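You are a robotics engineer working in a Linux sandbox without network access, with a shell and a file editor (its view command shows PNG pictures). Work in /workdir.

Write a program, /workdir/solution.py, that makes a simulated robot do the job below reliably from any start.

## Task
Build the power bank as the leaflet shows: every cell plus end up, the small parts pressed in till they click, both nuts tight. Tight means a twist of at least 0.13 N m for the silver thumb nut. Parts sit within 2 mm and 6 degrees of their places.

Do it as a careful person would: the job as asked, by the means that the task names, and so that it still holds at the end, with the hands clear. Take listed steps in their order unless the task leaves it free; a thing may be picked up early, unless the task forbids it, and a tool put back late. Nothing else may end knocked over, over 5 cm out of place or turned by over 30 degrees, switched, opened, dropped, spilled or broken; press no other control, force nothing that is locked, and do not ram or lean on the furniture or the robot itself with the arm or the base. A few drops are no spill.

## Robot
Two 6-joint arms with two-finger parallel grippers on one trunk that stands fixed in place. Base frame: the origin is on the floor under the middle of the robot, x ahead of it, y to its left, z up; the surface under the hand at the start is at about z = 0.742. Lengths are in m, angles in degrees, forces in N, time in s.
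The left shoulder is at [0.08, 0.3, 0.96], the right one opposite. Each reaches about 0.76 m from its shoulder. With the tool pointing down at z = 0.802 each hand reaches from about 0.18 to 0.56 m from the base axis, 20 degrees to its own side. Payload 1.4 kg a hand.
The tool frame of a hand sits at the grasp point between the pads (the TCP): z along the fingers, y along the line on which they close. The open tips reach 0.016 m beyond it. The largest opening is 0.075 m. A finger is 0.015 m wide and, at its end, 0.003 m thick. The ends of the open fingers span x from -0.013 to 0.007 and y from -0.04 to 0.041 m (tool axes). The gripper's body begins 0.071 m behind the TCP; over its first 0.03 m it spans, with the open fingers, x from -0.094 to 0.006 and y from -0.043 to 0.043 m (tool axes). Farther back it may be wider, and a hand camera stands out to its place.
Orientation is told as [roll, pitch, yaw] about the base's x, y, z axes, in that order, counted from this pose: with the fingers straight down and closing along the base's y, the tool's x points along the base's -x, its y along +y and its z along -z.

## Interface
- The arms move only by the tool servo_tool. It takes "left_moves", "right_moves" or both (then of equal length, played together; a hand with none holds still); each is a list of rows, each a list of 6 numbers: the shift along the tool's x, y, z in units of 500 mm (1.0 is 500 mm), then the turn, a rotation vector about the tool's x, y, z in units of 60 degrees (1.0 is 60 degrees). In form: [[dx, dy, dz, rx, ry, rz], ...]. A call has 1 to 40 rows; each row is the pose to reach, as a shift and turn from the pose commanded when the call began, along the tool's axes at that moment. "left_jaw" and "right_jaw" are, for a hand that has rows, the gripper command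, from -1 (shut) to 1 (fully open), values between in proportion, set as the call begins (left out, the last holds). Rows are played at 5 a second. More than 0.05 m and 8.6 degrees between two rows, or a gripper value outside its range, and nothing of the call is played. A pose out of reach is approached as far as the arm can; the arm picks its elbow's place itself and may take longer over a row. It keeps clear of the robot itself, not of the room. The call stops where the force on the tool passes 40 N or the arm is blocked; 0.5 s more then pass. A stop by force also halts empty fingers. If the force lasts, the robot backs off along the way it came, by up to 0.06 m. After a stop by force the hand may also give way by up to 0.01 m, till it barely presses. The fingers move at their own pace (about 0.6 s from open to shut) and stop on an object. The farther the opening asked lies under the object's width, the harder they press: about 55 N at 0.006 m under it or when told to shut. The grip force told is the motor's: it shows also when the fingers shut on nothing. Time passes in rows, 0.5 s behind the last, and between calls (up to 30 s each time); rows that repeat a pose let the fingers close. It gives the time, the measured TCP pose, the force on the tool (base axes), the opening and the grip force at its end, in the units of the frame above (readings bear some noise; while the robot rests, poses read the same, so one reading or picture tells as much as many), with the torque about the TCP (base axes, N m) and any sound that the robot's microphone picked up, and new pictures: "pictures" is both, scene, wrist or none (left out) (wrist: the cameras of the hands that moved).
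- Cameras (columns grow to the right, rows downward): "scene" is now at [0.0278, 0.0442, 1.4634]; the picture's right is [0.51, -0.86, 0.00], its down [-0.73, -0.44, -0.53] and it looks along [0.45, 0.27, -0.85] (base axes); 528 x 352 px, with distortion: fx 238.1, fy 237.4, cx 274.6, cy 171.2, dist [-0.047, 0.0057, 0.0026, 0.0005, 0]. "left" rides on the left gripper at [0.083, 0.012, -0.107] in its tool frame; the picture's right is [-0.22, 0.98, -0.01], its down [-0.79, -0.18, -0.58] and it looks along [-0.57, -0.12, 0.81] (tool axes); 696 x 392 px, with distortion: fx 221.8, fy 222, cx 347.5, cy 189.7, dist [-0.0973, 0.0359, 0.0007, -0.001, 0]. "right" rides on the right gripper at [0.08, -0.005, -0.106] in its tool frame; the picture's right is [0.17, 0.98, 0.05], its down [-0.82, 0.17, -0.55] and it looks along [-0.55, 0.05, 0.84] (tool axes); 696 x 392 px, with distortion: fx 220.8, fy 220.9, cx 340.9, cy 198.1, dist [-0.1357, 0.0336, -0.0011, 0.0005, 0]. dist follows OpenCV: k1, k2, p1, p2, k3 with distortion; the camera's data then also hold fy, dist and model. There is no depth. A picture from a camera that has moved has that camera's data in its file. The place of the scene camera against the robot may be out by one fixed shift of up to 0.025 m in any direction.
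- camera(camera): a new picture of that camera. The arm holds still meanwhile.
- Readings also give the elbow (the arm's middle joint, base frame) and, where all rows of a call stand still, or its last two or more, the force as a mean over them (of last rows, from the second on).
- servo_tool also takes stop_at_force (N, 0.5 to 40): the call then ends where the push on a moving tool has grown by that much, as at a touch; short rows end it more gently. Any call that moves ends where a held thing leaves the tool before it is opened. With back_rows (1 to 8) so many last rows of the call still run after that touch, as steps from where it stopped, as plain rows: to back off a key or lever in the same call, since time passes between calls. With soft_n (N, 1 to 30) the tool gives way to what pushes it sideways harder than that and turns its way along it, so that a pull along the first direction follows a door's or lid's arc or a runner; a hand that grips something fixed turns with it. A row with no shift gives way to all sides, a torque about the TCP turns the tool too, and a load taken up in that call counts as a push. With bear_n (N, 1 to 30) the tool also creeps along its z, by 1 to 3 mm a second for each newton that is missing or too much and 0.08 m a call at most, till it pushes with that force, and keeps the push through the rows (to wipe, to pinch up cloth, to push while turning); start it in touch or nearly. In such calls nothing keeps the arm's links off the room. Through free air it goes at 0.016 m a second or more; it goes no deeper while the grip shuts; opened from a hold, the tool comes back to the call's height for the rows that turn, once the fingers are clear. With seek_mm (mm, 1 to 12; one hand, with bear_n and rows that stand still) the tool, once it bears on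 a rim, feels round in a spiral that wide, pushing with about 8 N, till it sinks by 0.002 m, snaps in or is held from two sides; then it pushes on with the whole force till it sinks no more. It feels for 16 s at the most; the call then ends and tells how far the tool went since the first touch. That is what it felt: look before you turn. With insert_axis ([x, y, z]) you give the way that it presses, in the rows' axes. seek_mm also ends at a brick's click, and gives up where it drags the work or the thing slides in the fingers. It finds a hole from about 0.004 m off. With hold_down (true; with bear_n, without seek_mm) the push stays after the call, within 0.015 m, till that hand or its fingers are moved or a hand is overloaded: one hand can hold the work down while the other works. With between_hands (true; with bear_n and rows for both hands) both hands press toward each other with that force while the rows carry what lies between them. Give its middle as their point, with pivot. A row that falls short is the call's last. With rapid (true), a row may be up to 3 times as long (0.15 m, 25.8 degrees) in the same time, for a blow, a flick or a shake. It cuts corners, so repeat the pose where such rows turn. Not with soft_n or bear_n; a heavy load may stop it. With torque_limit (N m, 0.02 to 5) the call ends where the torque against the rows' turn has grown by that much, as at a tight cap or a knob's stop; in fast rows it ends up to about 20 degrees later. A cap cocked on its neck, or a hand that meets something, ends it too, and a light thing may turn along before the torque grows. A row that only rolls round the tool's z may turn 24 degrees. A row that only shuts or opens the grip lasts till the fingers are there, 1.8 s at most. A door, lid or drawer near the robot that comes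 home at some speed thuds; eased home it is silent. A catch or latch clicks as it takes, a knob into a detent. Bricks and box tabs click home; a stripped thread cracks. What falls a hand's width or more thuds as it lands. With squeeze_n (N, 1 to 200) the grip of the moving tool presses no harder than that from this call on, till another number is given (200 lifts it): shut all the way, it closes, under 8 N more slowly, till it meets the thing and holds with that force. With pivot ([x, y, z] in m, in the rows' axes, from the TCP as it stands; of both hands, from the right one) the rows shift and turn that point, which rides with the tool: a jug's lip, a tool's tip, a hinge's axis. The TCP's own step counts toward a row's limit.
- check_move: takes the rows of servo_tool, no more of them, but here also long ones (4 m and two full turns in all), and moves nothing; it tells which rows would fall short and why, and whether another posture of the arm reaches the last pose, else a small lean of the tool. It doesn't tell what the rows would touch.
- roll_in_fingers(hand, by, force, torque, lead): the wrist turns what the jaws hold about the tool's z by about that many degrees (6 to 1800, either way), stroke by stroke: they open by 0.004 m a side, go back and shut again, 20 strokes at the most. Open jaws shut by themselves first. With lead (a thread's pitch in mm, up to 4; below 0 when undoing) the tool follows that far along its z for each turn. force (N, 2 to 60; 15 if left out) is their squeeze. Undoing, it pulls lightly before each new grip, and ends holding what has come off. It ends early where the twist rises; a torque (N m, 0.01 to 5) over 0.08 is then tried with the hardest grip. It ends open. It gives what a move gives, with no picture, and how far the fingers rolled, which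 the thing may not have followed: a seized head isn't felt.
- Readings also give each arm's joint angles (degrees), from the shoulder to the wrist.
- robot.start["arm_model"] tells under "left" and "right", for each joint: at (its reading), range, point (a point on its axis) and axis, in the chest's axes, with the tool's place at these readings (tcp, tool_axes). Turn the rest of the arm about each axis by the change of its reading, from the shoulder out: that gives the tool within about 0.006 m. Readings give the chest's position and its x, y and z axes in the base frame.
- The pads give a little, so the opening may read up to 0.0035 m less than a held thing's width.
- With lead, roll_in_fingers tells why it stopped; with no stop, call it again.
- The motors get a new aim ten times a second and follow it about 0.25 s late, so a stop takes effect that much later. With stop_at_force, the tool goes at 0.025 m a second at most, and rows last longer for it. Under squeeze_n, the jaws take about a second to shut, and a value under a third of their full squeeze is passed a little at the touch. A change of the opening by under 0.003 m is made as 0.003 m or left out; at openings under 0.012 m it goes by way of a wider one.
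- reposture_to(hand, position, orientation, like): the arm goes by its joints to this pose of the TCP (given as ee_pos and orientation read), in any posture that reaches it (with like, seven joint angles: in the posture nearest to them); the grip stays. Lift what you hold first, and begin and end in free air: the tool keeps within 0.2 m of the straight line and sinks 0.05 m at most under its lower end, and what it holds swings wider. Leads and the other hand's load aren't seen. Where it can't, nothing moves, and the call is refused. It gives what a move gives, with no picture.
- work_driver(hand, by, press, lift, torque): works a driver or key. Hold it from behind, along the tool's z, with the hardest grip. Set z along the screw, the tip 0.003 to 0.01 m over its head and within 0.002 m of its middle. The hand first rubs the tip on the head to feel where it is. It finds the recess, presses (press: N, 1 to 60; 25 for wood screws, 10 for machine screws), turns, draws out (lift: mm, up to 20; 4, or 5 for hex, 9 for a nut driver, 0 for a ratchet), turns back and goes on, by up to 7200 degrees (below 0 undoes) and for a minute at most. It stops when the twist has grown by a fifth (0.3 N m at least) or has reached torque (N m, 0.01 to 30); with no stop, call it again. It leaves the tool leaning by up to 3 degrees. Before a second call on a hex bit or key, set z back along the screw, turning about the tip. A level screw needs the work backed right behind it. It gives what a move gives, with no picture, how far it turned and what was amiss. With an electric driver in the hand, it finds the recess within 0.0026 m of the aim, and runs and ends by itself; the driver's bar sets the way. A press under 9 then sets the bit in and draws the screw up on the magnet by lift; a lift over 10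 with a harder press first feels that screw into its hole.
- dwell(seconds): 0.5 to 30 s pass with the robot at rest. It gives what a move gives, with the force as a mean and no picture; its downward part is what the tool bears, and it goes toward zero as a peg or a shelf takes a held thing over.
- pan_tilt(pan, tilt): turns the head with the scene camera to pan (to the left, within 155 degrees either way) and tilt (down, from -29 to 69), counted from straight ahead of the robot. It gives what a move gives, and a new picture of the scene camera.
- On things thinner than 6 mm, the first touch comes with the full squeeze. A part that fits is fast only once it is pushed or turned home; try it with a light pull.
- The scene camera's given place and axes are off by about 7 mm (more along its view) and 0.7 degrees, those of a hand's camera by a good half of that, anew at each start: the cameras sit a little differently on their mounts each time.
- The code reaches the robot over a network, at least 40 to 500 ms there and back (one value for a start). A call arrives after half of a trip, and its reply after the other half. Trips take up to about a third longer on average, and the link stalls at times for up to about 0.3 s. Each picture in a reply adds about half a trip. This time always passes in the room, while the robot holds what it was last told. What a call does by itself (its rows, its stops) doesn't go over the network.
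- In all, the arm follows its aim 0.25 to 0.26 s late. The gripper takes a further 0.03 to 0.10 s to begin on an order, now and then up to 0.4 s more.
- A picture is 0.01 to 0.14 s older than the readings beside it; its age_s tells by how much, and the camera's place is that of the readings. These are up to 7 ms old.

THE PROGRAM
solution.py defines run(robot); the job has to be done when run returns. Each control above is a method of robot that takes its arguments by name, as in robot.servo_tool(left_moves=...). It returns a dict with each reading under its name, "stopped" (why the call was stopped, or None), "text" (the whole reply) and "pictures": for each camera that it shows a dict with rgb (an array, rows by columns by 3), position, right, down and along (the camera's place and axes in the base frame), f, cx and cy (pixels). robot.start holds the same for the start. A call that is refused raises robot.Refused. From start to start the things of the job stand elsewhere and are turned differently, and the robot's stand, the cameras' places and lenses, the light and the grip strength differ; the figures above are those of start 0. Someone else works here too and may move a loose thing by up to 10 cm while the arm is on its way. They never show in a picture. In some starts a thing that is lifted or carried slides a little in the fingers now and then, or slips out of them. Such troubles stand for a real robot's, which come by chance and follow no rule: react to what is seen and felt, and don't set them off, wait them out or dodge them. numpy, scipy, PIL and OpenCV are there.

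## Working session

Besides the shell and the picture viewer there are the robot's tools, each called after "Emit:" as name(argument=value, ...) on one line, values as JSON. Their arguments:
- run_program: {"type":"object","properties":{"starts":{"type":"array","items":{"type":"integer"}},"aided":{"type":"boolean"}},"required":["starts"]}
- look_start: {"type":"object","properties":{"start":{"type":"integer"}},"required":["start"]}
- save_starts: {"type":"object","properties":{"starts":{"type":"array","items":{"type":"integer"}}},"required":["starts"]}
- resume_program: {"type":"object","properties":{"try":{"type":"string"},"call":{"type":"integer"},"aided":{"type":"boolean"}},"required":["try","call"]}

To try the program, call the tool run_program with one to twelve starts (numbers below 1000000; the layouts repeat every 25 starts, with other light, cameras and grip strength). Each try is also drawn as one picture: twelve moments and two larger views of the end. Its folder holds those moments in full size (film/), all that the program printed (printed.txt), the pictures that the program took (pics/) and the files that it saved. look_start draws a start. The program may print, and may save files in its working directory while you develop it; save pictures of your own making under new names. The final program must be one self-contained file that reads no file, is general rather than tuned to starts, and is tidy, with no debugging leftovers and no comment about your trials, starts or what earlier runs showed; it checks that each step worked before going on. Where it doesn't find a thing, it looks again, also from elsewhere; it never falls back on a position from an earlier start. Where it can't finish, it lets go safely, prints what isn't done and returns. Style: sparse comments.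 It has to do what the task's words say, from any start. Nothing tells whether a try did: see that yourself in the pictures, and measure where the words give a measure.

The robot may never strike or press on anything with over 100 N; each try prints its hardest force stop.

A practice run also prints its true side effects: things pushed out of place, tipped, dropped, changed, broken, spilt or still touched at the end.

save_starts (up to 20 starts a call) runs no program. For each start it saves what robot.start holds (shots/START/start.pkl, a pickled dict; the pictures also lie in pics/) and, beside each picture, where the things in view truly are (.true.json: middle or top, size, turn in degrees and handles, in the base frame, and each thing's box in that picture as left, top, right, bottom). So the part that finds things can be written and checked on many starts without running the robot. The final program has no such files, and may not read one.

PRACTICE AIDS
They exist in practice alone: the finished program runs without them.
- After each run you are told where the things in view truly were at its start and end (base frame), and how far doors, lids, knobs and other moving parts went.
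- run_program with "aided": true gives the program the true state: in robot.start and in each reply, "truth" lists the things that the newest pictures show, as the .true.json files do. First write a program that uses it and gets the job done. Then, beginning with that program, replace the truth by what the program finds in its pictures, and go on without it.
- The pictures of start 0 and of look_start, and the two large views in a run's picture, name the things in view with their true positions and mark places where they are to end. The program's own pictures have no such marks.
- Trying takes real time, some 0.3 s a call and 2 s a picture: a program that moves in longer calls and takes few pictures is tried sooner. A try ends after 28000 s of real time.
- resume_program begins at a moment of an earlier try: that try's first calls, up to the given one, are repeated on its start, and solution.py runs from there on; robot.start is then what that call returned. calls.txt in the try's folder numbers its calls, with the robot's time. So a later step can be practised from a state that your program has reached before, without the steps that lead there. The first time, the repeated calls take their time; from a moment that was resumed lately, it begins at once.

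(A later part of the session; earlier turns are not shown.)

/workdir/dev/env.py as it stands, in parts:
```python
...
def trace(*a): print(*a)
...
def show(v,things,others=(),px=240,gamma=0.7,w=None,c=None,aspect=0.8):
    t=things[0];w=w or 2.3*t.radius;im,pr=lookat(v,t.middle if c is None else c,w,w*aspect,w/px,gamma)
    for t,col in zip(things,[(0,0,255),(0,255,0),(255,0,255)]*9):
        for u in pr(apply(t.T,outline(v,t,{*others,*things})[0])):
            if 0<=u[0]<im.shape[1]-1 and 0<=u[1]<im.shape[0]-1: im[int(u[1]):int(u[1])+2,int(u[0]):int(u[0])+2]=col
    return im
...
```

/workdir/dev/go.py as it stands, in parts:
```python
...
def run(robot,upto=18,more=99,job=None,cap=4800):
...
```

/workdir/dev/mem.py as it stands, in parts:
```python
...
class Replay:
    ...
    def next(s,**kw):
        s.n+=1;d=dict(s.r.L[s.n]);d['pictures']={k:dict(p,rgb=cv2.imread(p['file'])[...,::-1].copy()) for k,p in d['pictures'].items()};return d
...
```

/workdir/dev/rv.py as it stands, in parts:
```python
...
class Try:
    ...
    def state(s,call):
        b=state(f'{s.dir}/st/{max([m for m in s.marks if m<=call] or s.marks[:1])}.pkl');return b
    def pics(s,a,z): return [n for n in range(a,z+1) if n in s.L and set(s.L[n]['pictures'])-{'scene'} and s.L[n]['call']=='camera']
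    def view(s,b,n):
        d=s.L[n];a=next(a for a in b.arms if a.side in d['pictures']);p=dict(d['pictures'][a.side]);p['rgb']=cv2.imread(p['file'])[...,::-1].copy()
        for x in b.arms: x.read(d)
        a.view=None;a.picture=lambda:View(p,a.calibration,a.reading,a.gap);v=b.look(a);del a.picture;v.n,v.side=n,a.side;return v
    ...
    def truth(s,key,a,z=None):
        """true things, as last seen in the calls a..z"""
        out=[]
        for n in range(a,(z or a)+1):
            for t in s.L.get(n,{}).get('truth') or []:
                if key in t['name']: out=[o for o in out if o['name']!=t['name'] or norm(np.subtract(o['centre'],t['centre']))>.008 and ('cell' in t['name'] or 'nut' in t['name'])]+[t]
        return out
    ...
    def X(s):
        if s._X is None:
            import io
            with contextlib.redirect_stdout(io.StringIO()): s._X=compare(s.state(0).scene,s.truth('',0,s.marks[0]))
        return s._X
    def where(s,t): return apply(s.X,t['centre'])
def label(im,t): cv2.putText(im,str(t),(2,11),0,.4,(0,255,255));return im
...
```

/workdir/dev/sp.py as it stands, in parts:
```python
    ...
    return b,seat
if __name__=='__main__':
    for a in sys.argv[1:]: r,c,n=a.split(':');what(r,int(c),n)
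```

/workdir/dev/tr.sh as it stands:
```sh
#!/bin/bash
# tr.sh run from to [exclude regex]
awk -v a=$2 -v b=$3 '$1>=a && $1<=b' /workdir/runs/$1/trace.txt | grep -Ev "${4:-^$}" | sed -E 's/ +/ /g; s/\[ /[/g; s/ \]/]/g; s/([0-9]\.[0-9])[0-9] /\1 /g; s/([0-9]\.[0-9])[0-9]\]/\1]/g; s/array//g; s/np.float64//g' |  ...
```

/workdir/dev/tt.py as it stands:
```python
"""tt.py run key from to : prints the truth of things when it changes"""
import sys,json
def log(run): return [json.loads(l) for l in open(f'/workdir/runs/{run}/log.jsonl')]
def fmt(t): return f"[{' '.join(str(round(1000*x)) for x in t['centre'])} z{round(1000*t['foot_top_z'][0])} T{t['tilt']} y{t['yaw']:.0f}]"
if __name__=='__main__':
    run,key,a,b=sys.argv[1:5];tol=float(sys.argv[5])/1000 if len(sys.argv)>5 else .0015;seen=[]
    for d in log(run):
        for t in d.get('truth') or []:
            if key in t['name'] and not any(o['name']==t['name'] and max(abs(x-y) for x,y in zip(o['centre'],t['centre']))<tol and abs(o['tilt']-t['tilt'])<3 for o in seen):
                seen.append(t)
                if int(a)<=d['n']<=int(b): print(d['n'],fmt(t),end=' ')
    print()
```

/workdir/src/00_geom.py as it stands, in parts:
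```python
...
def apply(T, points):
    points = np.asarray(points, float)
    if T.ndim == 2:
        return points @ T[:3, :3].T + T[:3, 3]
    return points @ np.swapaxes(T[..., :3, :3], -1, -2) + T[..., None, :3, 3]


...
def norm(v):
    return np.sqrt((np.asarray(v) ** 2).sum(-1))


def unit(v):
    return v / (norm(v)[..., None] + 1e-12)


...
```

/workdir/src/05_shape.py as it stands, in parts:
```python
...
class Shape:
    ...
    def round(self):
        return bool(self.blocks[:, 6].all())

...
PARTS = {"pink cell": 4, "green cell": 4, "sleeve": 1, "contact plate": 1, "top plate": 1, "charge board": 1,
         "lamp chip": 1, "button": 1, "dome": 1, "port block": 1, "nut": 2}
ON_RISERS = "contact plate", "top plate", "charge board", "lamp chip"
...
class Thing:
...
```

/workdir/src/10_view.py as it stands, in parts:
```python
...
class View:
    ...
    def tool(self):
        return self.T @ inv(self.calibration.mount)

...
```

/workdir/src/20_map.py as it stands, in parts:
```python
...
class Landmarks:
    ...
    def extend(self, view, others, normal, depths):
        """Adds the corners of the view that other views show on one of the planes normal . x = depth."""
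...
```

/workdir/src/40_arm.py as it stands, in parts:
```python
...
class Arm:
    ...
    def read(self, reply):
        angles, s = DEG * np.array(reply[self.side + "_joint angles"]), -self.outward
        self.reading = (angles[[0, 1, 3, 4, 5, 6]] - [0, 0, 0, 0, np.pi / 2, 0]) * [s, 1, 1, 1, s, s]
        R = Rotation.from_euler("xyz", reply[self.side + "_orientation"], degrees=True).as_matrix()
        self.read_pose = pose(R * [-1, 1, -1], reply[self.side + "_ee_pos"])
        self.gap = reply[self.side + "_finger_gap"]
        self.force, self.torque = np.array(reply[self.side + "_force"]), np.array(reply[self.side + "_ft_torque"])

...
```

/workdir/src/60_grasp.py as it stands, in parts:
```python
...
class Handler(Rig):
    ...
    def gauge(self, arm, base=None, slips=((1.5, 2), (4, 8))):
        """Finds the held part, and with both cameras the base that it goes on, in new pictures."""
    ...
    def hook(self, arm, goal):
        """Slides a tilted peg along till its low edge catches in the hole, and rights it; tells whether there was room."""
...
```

View /workdir/v/a.png

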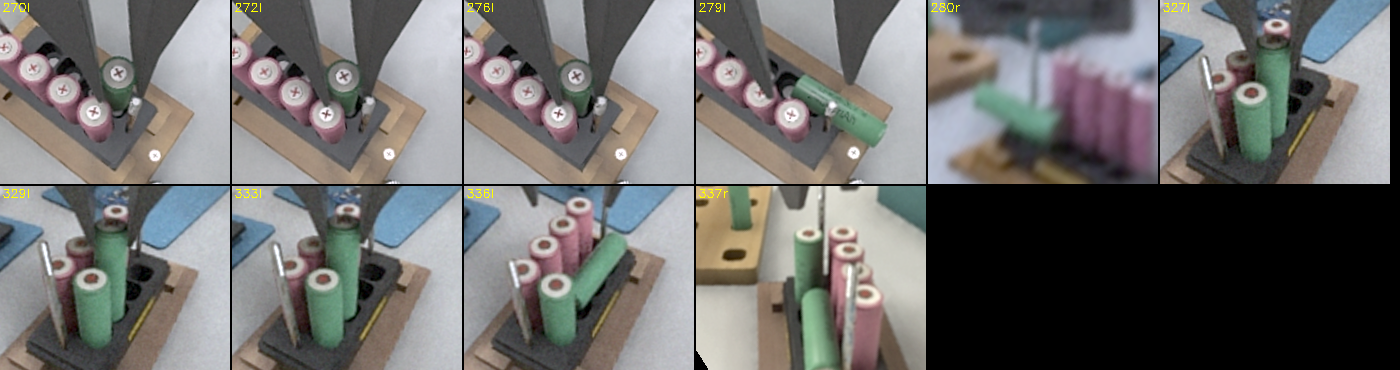

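```bash
cd /workdir && W=140 dev/tr.sh 047_start107 286 330 | grep gauge; dev/r <<'E'
import re
for s in (101,102,103,104,105,106,107,108,110,112,120,122):
    t=Try(f'047.{s}');o=[];step=-1
    for l in open(t.dir+'/trace.txt'):
        w=l.split()
        if len(w)<2 or not w[0].isdigit(): continue
        n=int(w[0])
        if w[1]=='ADV':
            if int(w[2])!=step: o.append('|')
            step=int(w[2])
            if step>7: break
        if w[1]=='depth':
            d=t.L[n];side=max(('left','right'),key=lambda x:d[x+'_gripper_force']*(d[x+'_finger_gap']>.01))
            c=min(t.truth('cell',n) or [None],key=lambda x:x and norm(np.subtract(x['centre'],d[side+'_ee_pos'])[:2])+.05*(x['tilt']==0 and x['foot_top_z'][0]<t.state(0).scene.level+.02)) if 0 else None
            c=[x for x in t.truth('cell',n) if x['tilt']<45 and norm(np.subtract(x['centre'],d[side+'_ee_pos'])[:2])<.06]
            c=max(c,key=lambda x:x['centre'][2]) if c else None
            z=float(re.findall(r'-?\d+\.?\d*',l.split('[')[1])[2])
            o.append((str(c['tilt']) if c else '?')+('+' if z<-2 else '-'))
    print(s,''.join(o))
E
```

```text
288 gauge [0.5 -0.1 -0.6 -0.8 -1.1 -0.1] [47] 0.8 None
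292 gauge [0.3 0.2 2.4 0.4 -0.8 0.1] [55, 45] 0.7 (([-0.22, 0.25, -0.0]), 0.77, [61, 63], (0.21))
303 gauge [1. 1.2 -2.6 0.7 -1.5 0.0] [57] 0.6 (([-0.01, 0.09, -0.1]), 0.75, [34, 54], (0.24))
315 gauge [0.7 1.5 -0.2 2.1 -0.2 -0.0] [56] 0.7 (([-0.22, 0.42, 0.0]), 0.72, [47, 61], (0.24))
101 |1+0+|1+0-1-1-0+|2+1-0-1+|
102 |1+2-2+|0+0+|0-1+1-1+|0+1-1-1-1+|1+1-1-0+|1+1-1-1-1+|1+1+|2+0+|
103 |0+1+|1+1-1-1-1+|1-1-1+0+|1+1+|2+1-2+|1+1-2-1-1+|1+1+|1+1+|
104 |3+1-1-1+|1+4-3-3-1+3-2-1+|0+0-1-0-1+|0+0-0+|0+0+|0+1+|1-1+1-0-1-1+|1+1-1-1-1+|
105 |0-1+0-0+|0+0+|1-1+1-1-1-0+|0+1+|1+3-5-4+1+17-21+3+|1+1+|4+4-5-1+|
106 |1+0-1-0+|0-0+0-1+|1+1-1-1-1-1-0+|2+1-1-1-0+|0+3-4+|1+2-2+|2+2+|2+1-1-0+|
107 |1+1+|1-1-3+2+|3+2-2+|1+1-1-0-0+|1+0+|3+4-3-5-5+1+15-19-?+?+1+4-2+|1+1-1-3-3+1+1+|
108 |1-1+1+|1+0-0-0+|1+0+|0+0+|1+0+|1+1+|1+2-2-0-1+|0+1-0-0+|
110 |0+1-1-1-0+|1+1+|1+0+|1+4-4-1-1+|2-2-3+3-3-2+|1+2-2+|2+1+|2+1+|
112 |0-0+1+|1+3-3-3-2-3-0+|0-1+0-1+|1+0-1-1-0-0-0-2-0+|0-1+0-1-1+|1+0+|1-1+1-1-1-1+|
120 |1-1-1+1+|1+1-2-1-0+|1+0-0-1-0+|1+1-0-1-1-0-1-2-1-0-6+6-5+|1+1-0+|2+0-0+|1+1-0-1+|1-1+0+|
122 |1+1-0-1-2+|1+3+|0-1+1-1+|0-1+1-0+|2+1-1-1-1+|1+1+|2+3+|2-2-2+1-1+|
```

```bash
cd /workdir && f(){ W=${W:-120} dev/tr.sh 047_start$1 $2 $3 "$4" | awk '!/plan/ || !p{print} {p=/plan/}'; }; f 101 185 430 'refine|miss|trim|ADV|seen|lies|gauge|depth|gap|polar' | head -24; echo; f 103 860 905 'refine|miss|trim|ADV|gauge|depth|gap'; python dev/tt.py 047_start103 nut 860 1180 3 | cut -c1-300; echo; f 104 640 700 'refine|miss|trim|ADV|gauge|depth|gap|lies' | head -8
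```

```text
187 STOP stopped in row 8 (left hand): the held thing left the tool; the commanded pose is now the measured one 
188 TROUBLE the pink cell slipped out of the fingers
197 found [(pink cell, 12), (pink cell, 11)]
197 found [(pink cell, 60), (pink cell, 6)]
206 review pink cell [316.7 465.0 738.5] 0 0.62
206 plan pink cell [486.8 647.5 762.1] left 0.7 30
260 inspect pink cell [0.6 -0.0 -0.3 -0.0 -0.4 0.3] [63, 22, 34] 0.6 0.94
260 plan pink cell [316.7 465.0 738.5] None inf None
260 shunt green cell left 2.6 [280. 0. 729.6] 1.0
263 TROUBLE the green cell is no longer where it was
274 found []
274 found [(green cell, 52)]
282 review green cell [218.9 489.7 738.5] 0 0.53
282 plan pink cell [316.7 465.0 738.5] None inf None
282 shunt sleeve left 3.3 [300. 20. 729.6] 1.0
300 plan pink cell [316.7 465.0 738.5] None inf None
300 shunt green cell left 2.5 [220. 0. 729.6] 1.0
316 plan pink cell [316.7 465.0 738.5] None inf None
316 shunt green cell left 3.1 [300. 20. 729.6] 1.0
335 plan pink cell [316.7 465.0 738.5] None inf None
335 shunt nut left 4.0 [280. 180. 729.6] 1.0
350 plan pink cell [316.7 465.0 738.5] None inf None
350 shunt top plate left 4.8 [420. 180. 729.6] 1.0
367 plan pink cell [316.7 465.0 738.5] None inf None

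864 twist 0.0 [0. 0. 12. 11. 16. 18. 22. 25. 22.]
867 plan nut [668.3 -2.7 748.1] right 3.3 45
869 seen [27.5 -7.2 -0.3] 0.4 0.2 30
869 TROUBLE the nut has moved
876 lies nut [(1, 51, 81), (1, 50, 78), (-1, 40, 45), (0, 5, -43), (0, 26, 9)]
876 review nut [693.4 -10.6 748.1] 1 0.51
876 plan nut [693.4 -10.6 748.1] None inf None
876 coax nut right 8.1 [-20.2 -45.6 1.7 0. 0. 0.] [25.6 77.8 43.6 15.5 -10.4 -97.9] 45
898 lies nut [(1, 4, -43), (1, 5, -40), (-1, 0, -57), (0, 7, -36), (0, 4, -44)]
898 review nut [684.2 -44.7 757.3] 0 0.07
898 TROUBLE the nut was not what it seemed
891 [685 -15 757 z742 T57 y-62] 

643 inspect port block [-0.3 0.1 0.2 0.0 0.7 -1.5] [53, 50, 41] 0.5 0.8
643 plan sleeve [719.1 57.7 782.2] None inf None
643 coax sleeve left 10.3 [0. 0. 0. 0. 0. -45.] [-15.2 69.7 70.6 -13.1 -12.0 -97.5] 55
672 review sleeve [727.7 56.2 783.8] 1 0.12
672 TROUBLE the sleeve was not what it seemed
682 found [(sleeve, 49)]
689 review sleeve [785.5 40.9 782.2] 1 0.53
689 plan sleeve [785.5 40.9 782.2] None inf None
```

```bash
cd /workdir && grep -h twist runs/047_start*/trace.txt | sed -E 's/ +/ /g; s/\. / /g; s/twist//' | cut -c1-75 | paste -sd'|'; f(){ W=${W:-120} dev/tr.sh 047_start$1 $2 $3 "$4" | awk '!/plan/ || !p{print} {p=/plan/}'; }; f 110 1066 1610 'refine|miss|trim|ADV|seen|lies|gauge|twist' | awk '!/stroke/ || !p{print} {p=/stroke/}' | cut -c1-75 | head -22
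```

```text
856  0.04 [ 0 0 14 10 10 4 -3 -6 6 12 11 20 11 20 23 20 24.]|1001  0.05 [ 0 0 3 5 8 5 7 5 7 14 8 6 10 6 9 9 11 11.]|1046  0.06 [ 0 0 15 25 24 19.]|864  0.02 [ 0 0 12 11 16 18 22 25 22.]|823  0.02 [ 0 0 9 13 13 17 17 21 24 27.]|904  0.03 [ 0 0 3 -3 4 12 10 16 11 15 22 20 19 21 24 26.]|994  0.04 [0 0 3 3 5 6 1 4 1 6 1 2 2 4 3 3 5 5.]|1036  0.02 [ 0 0 3 2 7 8 7 7 8 8 6 8 8 11 7 11 8 10.]|1063  0.02 [ 0 0 24 29 36.]|1242  0.06 [ 0 0 1 1 -3 1 -2 2 2 -1 4 2 1 6 -1 1 6 2.]|1288  0.06 [ 0 0 5 14 8 10 9 5 13 8 3 6 10 7 12 9 13 8.]|1336  0.07 [ 0 0 6 7 10 11 7 6 8 6 6 5 9 7 10 12 11 9.]|1405  0.06 [ 0 0 9 7 8 7 6 11 4 8 7 8 6 10 8 10 8 11.]|1456  0.04 [ 0 0 8 7 -2 -1 5 15 26 19 8 8 8 11 8 14 9 24.]|1506  0.05 [ 0 0 13 12 10 14 10 10 9 7 8 8 7 12 13 18 10 9.]|1556  0.04 [ 0 0 9 12 12 12 12 12 9 7 11 11 11 17 15 16 17 17.]|1606  0.05 [ 0 0 8 10 8 3 0 2 2 9 12 12 28 39.]|860  0.03 [ 0 0 -4 -0 7 11 9 10 9 10 11 15 13 14 11 14 14 13.]|887  0.04 [ 0 0 17 41.]
1066 plan nut [410.9 -297.8 746.8] right 2.3 35
1076 gap 16.7 18.9
1090 depth [-0.4 0.0 -1.2 -0.0 0.5 -0.2] [-6.5 -5.6 0.5] seek
1094 depth [-0.5 -1.4 -1.8 -2.9 0.6 -1.5] [-5.3 -4.1 -1.3] seek
1107 depth [-2.7 11.6 -7.7 2.2 0.7 0.0] [-4.3 -3.1 1.8] hook
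1114 depth [-0.0 0.7 -1.3 0.0 0.2 -0.0] [-3.4 -2.5 -0.1] stir
1118 depth [-0.2 -0.8 -2.1 -0.0 0.1 -0.2] [-3.7 -2.3 -0.7] stir
1124 inspect nut [-1.1 0.1 5.6 2.1 0.1 0.4] [31, 29, 25] 0.3 0.61
1138 stroke 17.1 [-1.3 0.3 2.2]
1352 STOP stopped in row 4 (left hand): the held thing left the tool; the c
1353 stroke 0.0 [3.2 -10.1 8.9]
1364 STOP stopped in row 31 (left hand): the held thing left the tool; the 
1365 stroke 0.0 [4.0 -6.4 8.2]
1377 STOP stopped in row 33 (left hand): the held thing left the tool; the 
1378 stroke 0.0 [5.2 -10.8 10.0]
1418 STOP stopped in row 30 (left hand): the held thing left the tool; the 
1419 stroke 0.0 [4.6 -8.0 10.3]
```

```bash
cd /workdir && python dev/tt.py 047_start106 contact 448 606 2; grep -E "coax|review|shunt|gap|TROU" runs/047_start106/trace.txt | awk '$1>=448' | sed -E 's/ +/ /g' | cut -c1-110; f(){ W=${W:-120} dev/tr.sh 047_start$1 $2 $3 "$4" | awk '!/plan/ || !p{print} {p=/plan/}'; }; echo; f 120 651 800 'refine|miss|trim|ADV|seen|lies' | cut -c1-95 | head -30; python dev/tt.py 047_start120 "charge" 675 720 1 | cut -c1-420
```

```text
460 [701 -86 760 z758 T0 y86] 461 [703 -86 761 z758 T0 y82] 475 [719 -85 759 z746 T14 y64] 492 [726 -85 758 z746 T12 y56] 510 [729 -88 758 z746 T11 y47] 
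448 coax contact plate right 9.0 [ 0. 0. 0. -0. 0. -45.] [ 23.05 60.84 76.48 -0.1 -12.29 -77.83] 45
468 review contact plate [696.92 -85.62 762.21] 1 0.67
468 coax contact plate right 8.0 [ 0. 0. 0. -0. 0. -45.] [ 22.94 67.26 66.21 3.47 -12.32 -99.67] 45
483 review contact plate [714.68 -86.73 757.84] 1 0.35
483 coax contact plate right 21.0 [ 0. 0. 0. -0. -0. -25.] [ 19.2 73.75 56.52 -0.5 -25.12 -84.35] 55
499 review contact plate [718.23 -87.57 760.65] 1 0.54
499 coax contact plate right 10.6 [ 0. 0. 0. -0. -0. -25.] [ 21.31 75.61 53.29 -1.81 -15.44 -76.45] 55
517 review contact plate [722.63 -87.47 760.46] 1 0.62
517 shunt charge board right 7.5 [320. 120. 747.26] 1.0
520 TROUBLE the charge board has moved
526 review contact plate [722.94 -87.85 759.94] 1 0.62
531 review charge board [611.46 -67.45 762.13] 1 0.47
531 shunt charge board right 7.9 [320. 100. 747.26] 1.0
547 gap 0.0 33.4
549 TROUBLE the charge board was not caught well
568 review charge board [614.98 -68.16 762.38] 1 0.45
568 shunt charge board right 7.8 [320. 40. 747.26] 1.0
584 gap 31.7 33.4
602 review contact plate [723.19 -88.16 759.49] 1 0.61
602 TROUBLE no hand can take the contact plate

652 inspect contact plate [-0.4 -0.7 0.3 0.0 -0.2 -0.2] [57, 56, 46] 0.5 0.76
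652 plan charge board [570.1 -166.1 738.1] right 7.2 40
669 gap 33.0 33.9
670 gauge [0.2 0.6 -0.0 0.3 -1.4 0.8] [16] 0.3 None
677 gauge [-3.1 0.2 -1.1 0.2 -1.3 0.6] [34, 27] 0.5 (([0.47, -0.28, -0.2]), 0.77, [234, 241], (
691 depth [-0.4 -0.0 -1.5 -0.0 0.2 0.1] [-0.9 -0.9 -0.1] stir
692 press 8 [-2.8 0.5 7.5] 
693 press 15 [2.9 -0.9 18.4] 
694 press 21 [-1.7 -1.9 20.] 
695 press 27 [-0.3 0.3 27.2] 
696 press 33 [-6.4 -2.8 32.4] 
702 inspect charge board [-3.5 -2.4 1.1 0.1 -0.8 0.9] [28, 27, 29] 0.2 0.56
702 plan charge board [537.6 -8.7 805.] right 3.7 50
710 gap 40.300000000000004 33.9
712 TROUBLE the charge board was not caught well
720 found [(charge board, 23), (charge board, 11)]
720 found [(charge board, 23), (charge board, 12)]
765 found [(charge board, 15), (charge board, 12)]
765 found [(charge board, 36), (charge board, 18)]
678 [540 1 819 z814 T3 y-87] 680 [542 0 824 z820 T3 y-88] 682 [544 2 827 z823 T3 y-88] 684 [540 0 825 z820 T3 y-88] 686 [541 1 827 z822 T3 y-87] 688 [543 2 826 z821 T3 y-87] 690 [540 1 818 z814 T3 y-88] 692 [540 0 817 z813 T2 y-88] 693 [540 1 817 z813 T2 y-88] 696 [540 1 816 z813 T2 y-88] 705 [539 1 817 z814 T0 y-88] 
```

```bash
cd /workdir && cat > dev/ga.py <<'E'
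"""replays the gauges of a try against the truth: ga.py names run... ; rows go to /tmp/ga_<run>.pkl"""
from rv import *
KEY={'pink cell':'pink','green cell':'green','charge board':'charge','lamp chip':'chip','port block':'port'}
def events(t):
    for l in open(t.dir+'/trace.txt'):
        w=l.split()
        if len(w)>1 and w[0].isdigit(): yield int(w[0]),w[1],l
def seated(t,k,key,guess):
    """true middle of the part of step k, soon after it was seated"""
    n=next((n for n,w,l in events(t) if w=='ADV' and int(l.split()[2])==k+1),max(t.L))
    c=[x['centre'] for m in range(n-2,n+12) for x in t.truth(key,m) if norm(t.where(x)-guess)<.005]
    return np.mean(c,0) if c else None
def replay(t,names,hook=None):
    b=None
    for n,w,l in events(t):
        if w=='ADV':
            b=None
            if any(x in l for x in names):
                b=t.state(n);arm=next((a for a in b.arms if a.held),None)
                if arm is None or arm.held.shape.name!=b.seat.name: b=None;continue
                h=arm.held;key=KEY.get(h.shape.name,h.shape.name);mid=lambda:Thing(h.shape,b.seat.at()).middle
                ref=seated(t,int(l.split()[2]),key,mid());b.focus=b.seat.base
                if ref is None: ref=apply(inv(t.X),mid())
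        elif w=='gauge' and b and 'None' not in l:
            for a in b.arms: a.view=None
            V={}
            for a in b.arms: V[a]=t.view(b,max(m for m in range(n-40,n+1) if m in t.L and t.L[m]['call']=='camera' and a.side in t.L[m]['pictures']))
            for a in b.arms: a.read(t.L[n]);a.view=V[a]
            b.gauge(arm,b.seat.base)
            c=min(t.truth(key,n-1,n) or [None],key=lambda x:x and norm(t.where(x)-h.middle))
            if c is None or norm(t.where(c)-h.middle)>.015: continue
            e=(h.middle-mid()-t.X[:3,:3]@(c['centre']-ref))/MM;y=unit(arm.tool[:3,1]*[1,1,0])
            row=(t.run,n,h.shape.name,np.array([np.cross(y,UP),y,UP])@e,np.arccos(min(h.T[2,2],1))/DEG,c['tilt'],h.rating,h.agreement)
            if hook: hook(b,arm,row)
            yield row
def report(rows,worst=4):
    for name in dict.fromkeys(r[2] for r in rows):
        R=[r for r in rows if r[2]==name];E=np.array([[*r[3],r[4]-r[5]] for r in R])
        print(name,len(R),'med',np.median(abs(E),0).round(1),'p90',np.percentile(abs(E),90,axis=0).round(1),'rat',np.percentile([r[6] for r in R],[10,50]).round(2),
              ' '.join(f"{R[k][0][9:]}@{R[k][1]}{E[k].round().astype(int)}".replace('  ',' ').replace('[ ','[') for k in np.argsort(-norm(E*[1,1,1,.7]))[:worst]))
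if __name__=='__main__':
    import multiprocessing as mp
    def job(r): return list(replay(Try(r),sys.argv[1].split(',')))
    runs=sys.argv[2:] if '.' in sys.argv[2] else sorted(os.path.basename(d) for a in sys.argv[2:] for d in glob.glob(f'/workdir/runs/{a}_*'))
    rows=sum(mp.Pool(2).map(job,runs,1),[]);pickle.dump(rows,open('/tmp/ga.pkl','wb'));report(rows)
E
time python dev/ga.py cell,plate,board,chip,port,sleeve,nut,button,dome 047 2>&1 | tail -14
```

```text
pink cell 129 med [0.6 0.4 0.7 0.5] p90 [1.4 1.  1.8 1.6] rat [0.48 0.56] 104@280[-4 1 1 3] 120@375[2 0 2 -4] 104@204[-2 0 0 5] 120@384[3 0 2 -3]
green cell 110 med [0.5 0.5 0.7 0.6] p90 [1.2 1.  1.6 1.4] rat [0.44 0.57] 107@399[4 -1 -1 -14] 107@315[2 -1 -3 -1] 105@262[-1 0 -2 -4] 107@621[0 -2 -3 -1]
contact plate 10 med [0.6 0.3 0.5 0.2] p90 [1.4 0.4 1.  0.5] rat [0.51 0.58] 110@582[-2 0 0 0] 122@432[-1 1 0 0] 108@452[-1 0 -1 0] 120@624[-1 0 1 0]
charge board 14 med [0.6 0.6 0.4 0.5] p90 [1.7 1.6 1.3 1. ] rat [0.36 0.37] 120@677[-4 -1 -1 -1] 122@495[2 -1 -1 0] 102@504[1 -2 0 -1] 110@640[0 -2 -1 0]
lamp chip 6 med [0.4 0.7 0.7 1.3] p90 [0.9 1.  1.2 2.3] rat [0.33 0.42] 104@595[0 -1 0 3] 103@621[1 -1 -1 2] 122@594[0 1 1 1] 102@535[0 0 -1 2]
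port block 6 med [0.5 0.4 0.6 0.7] p90 [0.7 1.6 0.7 2.4] rat [0.38 0.47] 102@567[0 -2 -1 2] 104@626[-1 0 0 3] 122@635[0 -1 1 0] 103@649[1 0 -1 0]
sleeve 22 med [0.6 0.6 0.6 0.4] p90 [1.6 1.4 2.1 0.9] rat [0.44 0.48] 122@698[2 1 3 2] 102@664[-1 -1 2 0] 122@679[1 2 -1 0] 102@650[0 0 2 0]
top plate 7 med [1.2 1.  0.7 0.4] p90 [1.8 1.4 1.1 0.6] rat [0.46 0.58] 122@733[2 -1 1 0] 108@687[-2 1 1 0] 103@767[-1 1 -1 0] 122@747[1 0 1 1]
nut 10 med [0.7 0.6 0.4 1.5] p90 [1.3 1.3 0.7 3.8] rat [0.39 0.49] 110@1108[0 0 -1 -4] 110@1095[-1 -1 0 4] 103@796[-1 0 1 4] 102@787[1 0 0 3]
real	1m21.319s
user	2m30.534s
sys	0m1.910s
```

```bash
cd /workdir && cat > dev/gv.py <<'E'
"""gv.py names run@call ... : overlays of replayed gauges"""
from ga import *
ims=[];px=int(os.environ.get('PX',175))
for a in sys.argv[2:]:
    r,n=a.split('@')
    def hook(b,arm,row):
        if row[1]==int(n): ims.extend(label(show(x.view,[arm.held],b.scene.things,px,aspect=float(os.environ.get('AS',1))),a[4:]) for x in (arm,arm.partner))
    for row in replay(Try(r),sys.argv[1].split(','),hook):
        if row[1]>=int(n): break
out(ims)
E
PX=230 python dev/gv.py cell,board 047.104@280 047.120@375 047.104@204 047.105@262 047.107@315 047.107@303 047.120@677 047.122@495 047.102@504
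```

```text
(no output)
```

View /workdir/v/a.png

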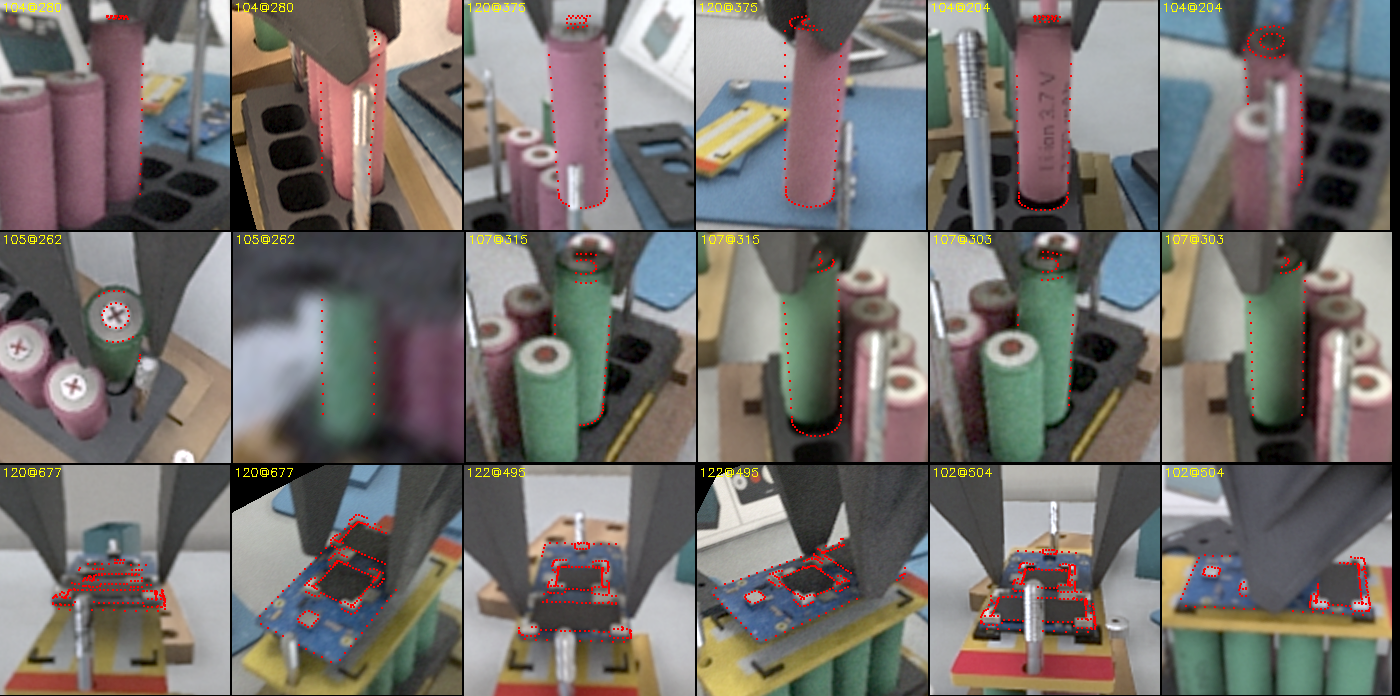

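```bash
cd /workdir && dev/r <<'E'
from ga import events
import re
nums=lambda l:[float(x) for x in re.findall(r'-?\d+\.?\d*',l.split('[')[1].split(']')[0])]
for d in sorted(glob.glob('runs/047_*')):
    t=Try(os.path.basename(d));o='';step=-1;cur=''
    for n,w,l in events(t):
        if w=='ADV' and int(l.split()[2])!=step or w=='END':
            if step>7 or 'p' in cur: o+=f' {step}:{cur}'
            step,cur=int(l.split()[2]),''
        elif w=='depth': cur+=l.split()[-1][1].upper() if nums(l)[2]<-2 else l.split()[-1][1]
        elif w=='press': cur+='p'+('!' if 'snap' in l or 'click' in l else '')
        elif w=='inspect': x=nums(l);cur+=f'I({np.hypot(x[0],x[1]):.0f},{x[2]:.0f})'
    print(d[-3:],o)
for s,a,z in (110,1124,1610),(102,900,1050),(108,740,910),(122,790,890):
    t=Try(f'047.{s}');o=[]
    for n,w,l in events(t):
        if a<=n<=z and w in('stroke','twist'): o.append((n,w[0]))
    for n in range(a,z):
        if n in t.marks or n==a: S=t.state(n).seat
        for x in t.truth('nut',n):
            p=apply(inv(S.at()),t.where(x))/MM
            if norm(p[:2])<4 and p[2]<15: o.append((n,f'{p[2]-6:.0f}'+(f"T{x['tilt']} " if x['tilt'] else ' ')))
    print(s,re.sub(r'(-?\d+(T\d+)? )\1+',r'\1',''.join(x for _,x in sorted(o))))
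E
```

```text
101  1:TtttTI(0,3)pppppI(1,1)
102  3:TtttTppI(1,-0) 8:ttTI(1,-0) 9:tttttpp!I(0,-1) 10:tp!I(1,-0) 11:tppp!I(1,0) 12:TTTTtttTI(1,2)I(1,1) 13:tTI(0,1) 14:EI(0,4) 15:EI(1,5) 16:eeOI(0,1)pp!I(0,0) 17:eEI(1,2)ppp!I(0,1)
103  8:TttTI(0,0) 9:tppp!I(0,-0) 10:tpp!I(0,0) 11:tppppp!I(0,0) 12:TttTttTI(0,-2) 13:TI(2,0) 14:EppI(1,6) 15:
104  8:TI(1,-0) 9:tppp!I(0,-0) 10:tpp!I(0,0) 11:tppp!I(0,0) 12:
105  4:TttTppI(1,10)TtTTI(1,0)
106  8:
107  5:TtttTppI(3,12)TttTTTtTI(1,-1)
108  8:TI(1,-0) 9:tpppppI(0,0)ppp!I(0,-1) 10:tpp!I(0,-0) 11:tppp!I(0,-0) 12:TttTTtTI(1,0) 13:ttTTI(0,1) 14:EI(0,4) 15:EI(0,4) 16:EI(0,1)pp!I(0,-0) 17:EI(0,2)pp!I(0,0)
110  8:tTI(1,-0) 9:tppppp!I(0,-0) 10:tpppppI(1,1)p!I(0,0) 11:tppp!I(1,-0) 12:TTtttTI(1,0) 13:TI(1,1) 14:eEI(0,6) 15:eeOtTI(1,6) 16:
112  3:TtttttttTppI(1,-0) 6:tTtttTppI(0,-0)
120  0:ttTTppI(1,0) 8:ttTI(1,0) 9:tpppppI(4,1)
122  8:TI(1,0) 9:tttttttttttpppppI(1,1)ppp!I(0,-0) 10:tpp!I(1,0) 11:tpppp!I(1,0) 12:TttTTppI(1,1) 13:tttTI(1,1) 14:EppI(1,5) 15:
110 5 4 s4 s4 s4 s4 3 s3 s3 s3 2 s2 s2 s2 1 s1 s1 s1 s1 -0 s-0 s-0 t-0 s-0 -1 s-1 s-1 t-1 s-1 s-1 s-1 -0 -1 t-1 s-1 s-1 s-1 t-1 s-1 s-1 s-1 -1T1 -0T1 -0 t-0 -1 s-1 s-1 s-1 t-1 s-1 s-1 s-1 -0 -1 t-1 s-1 s-1 s-1 t-1 
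102 5 4 s4 s4 3 s3 s3 2 s2 s2 s2 1 s1 s1 -0 s-0 s-0 s-0 s-0 s-0 t-0 s-0 s-0 s-0 t-0 
108 5 s5 4 s4 s4 3 s3 s3 2 s2 s2 1 s1 s1 s1 s1 t1 6T3 5 s5 4 s4 s4 3 s3 s3 2 s2 s2 1 s1 s1 s1 t1 
122 5 4 s4 3 s3 s3 2 s2 1 s1 s1 0 s0 s0 s0 s0 t0 s0 s0 t0 
```

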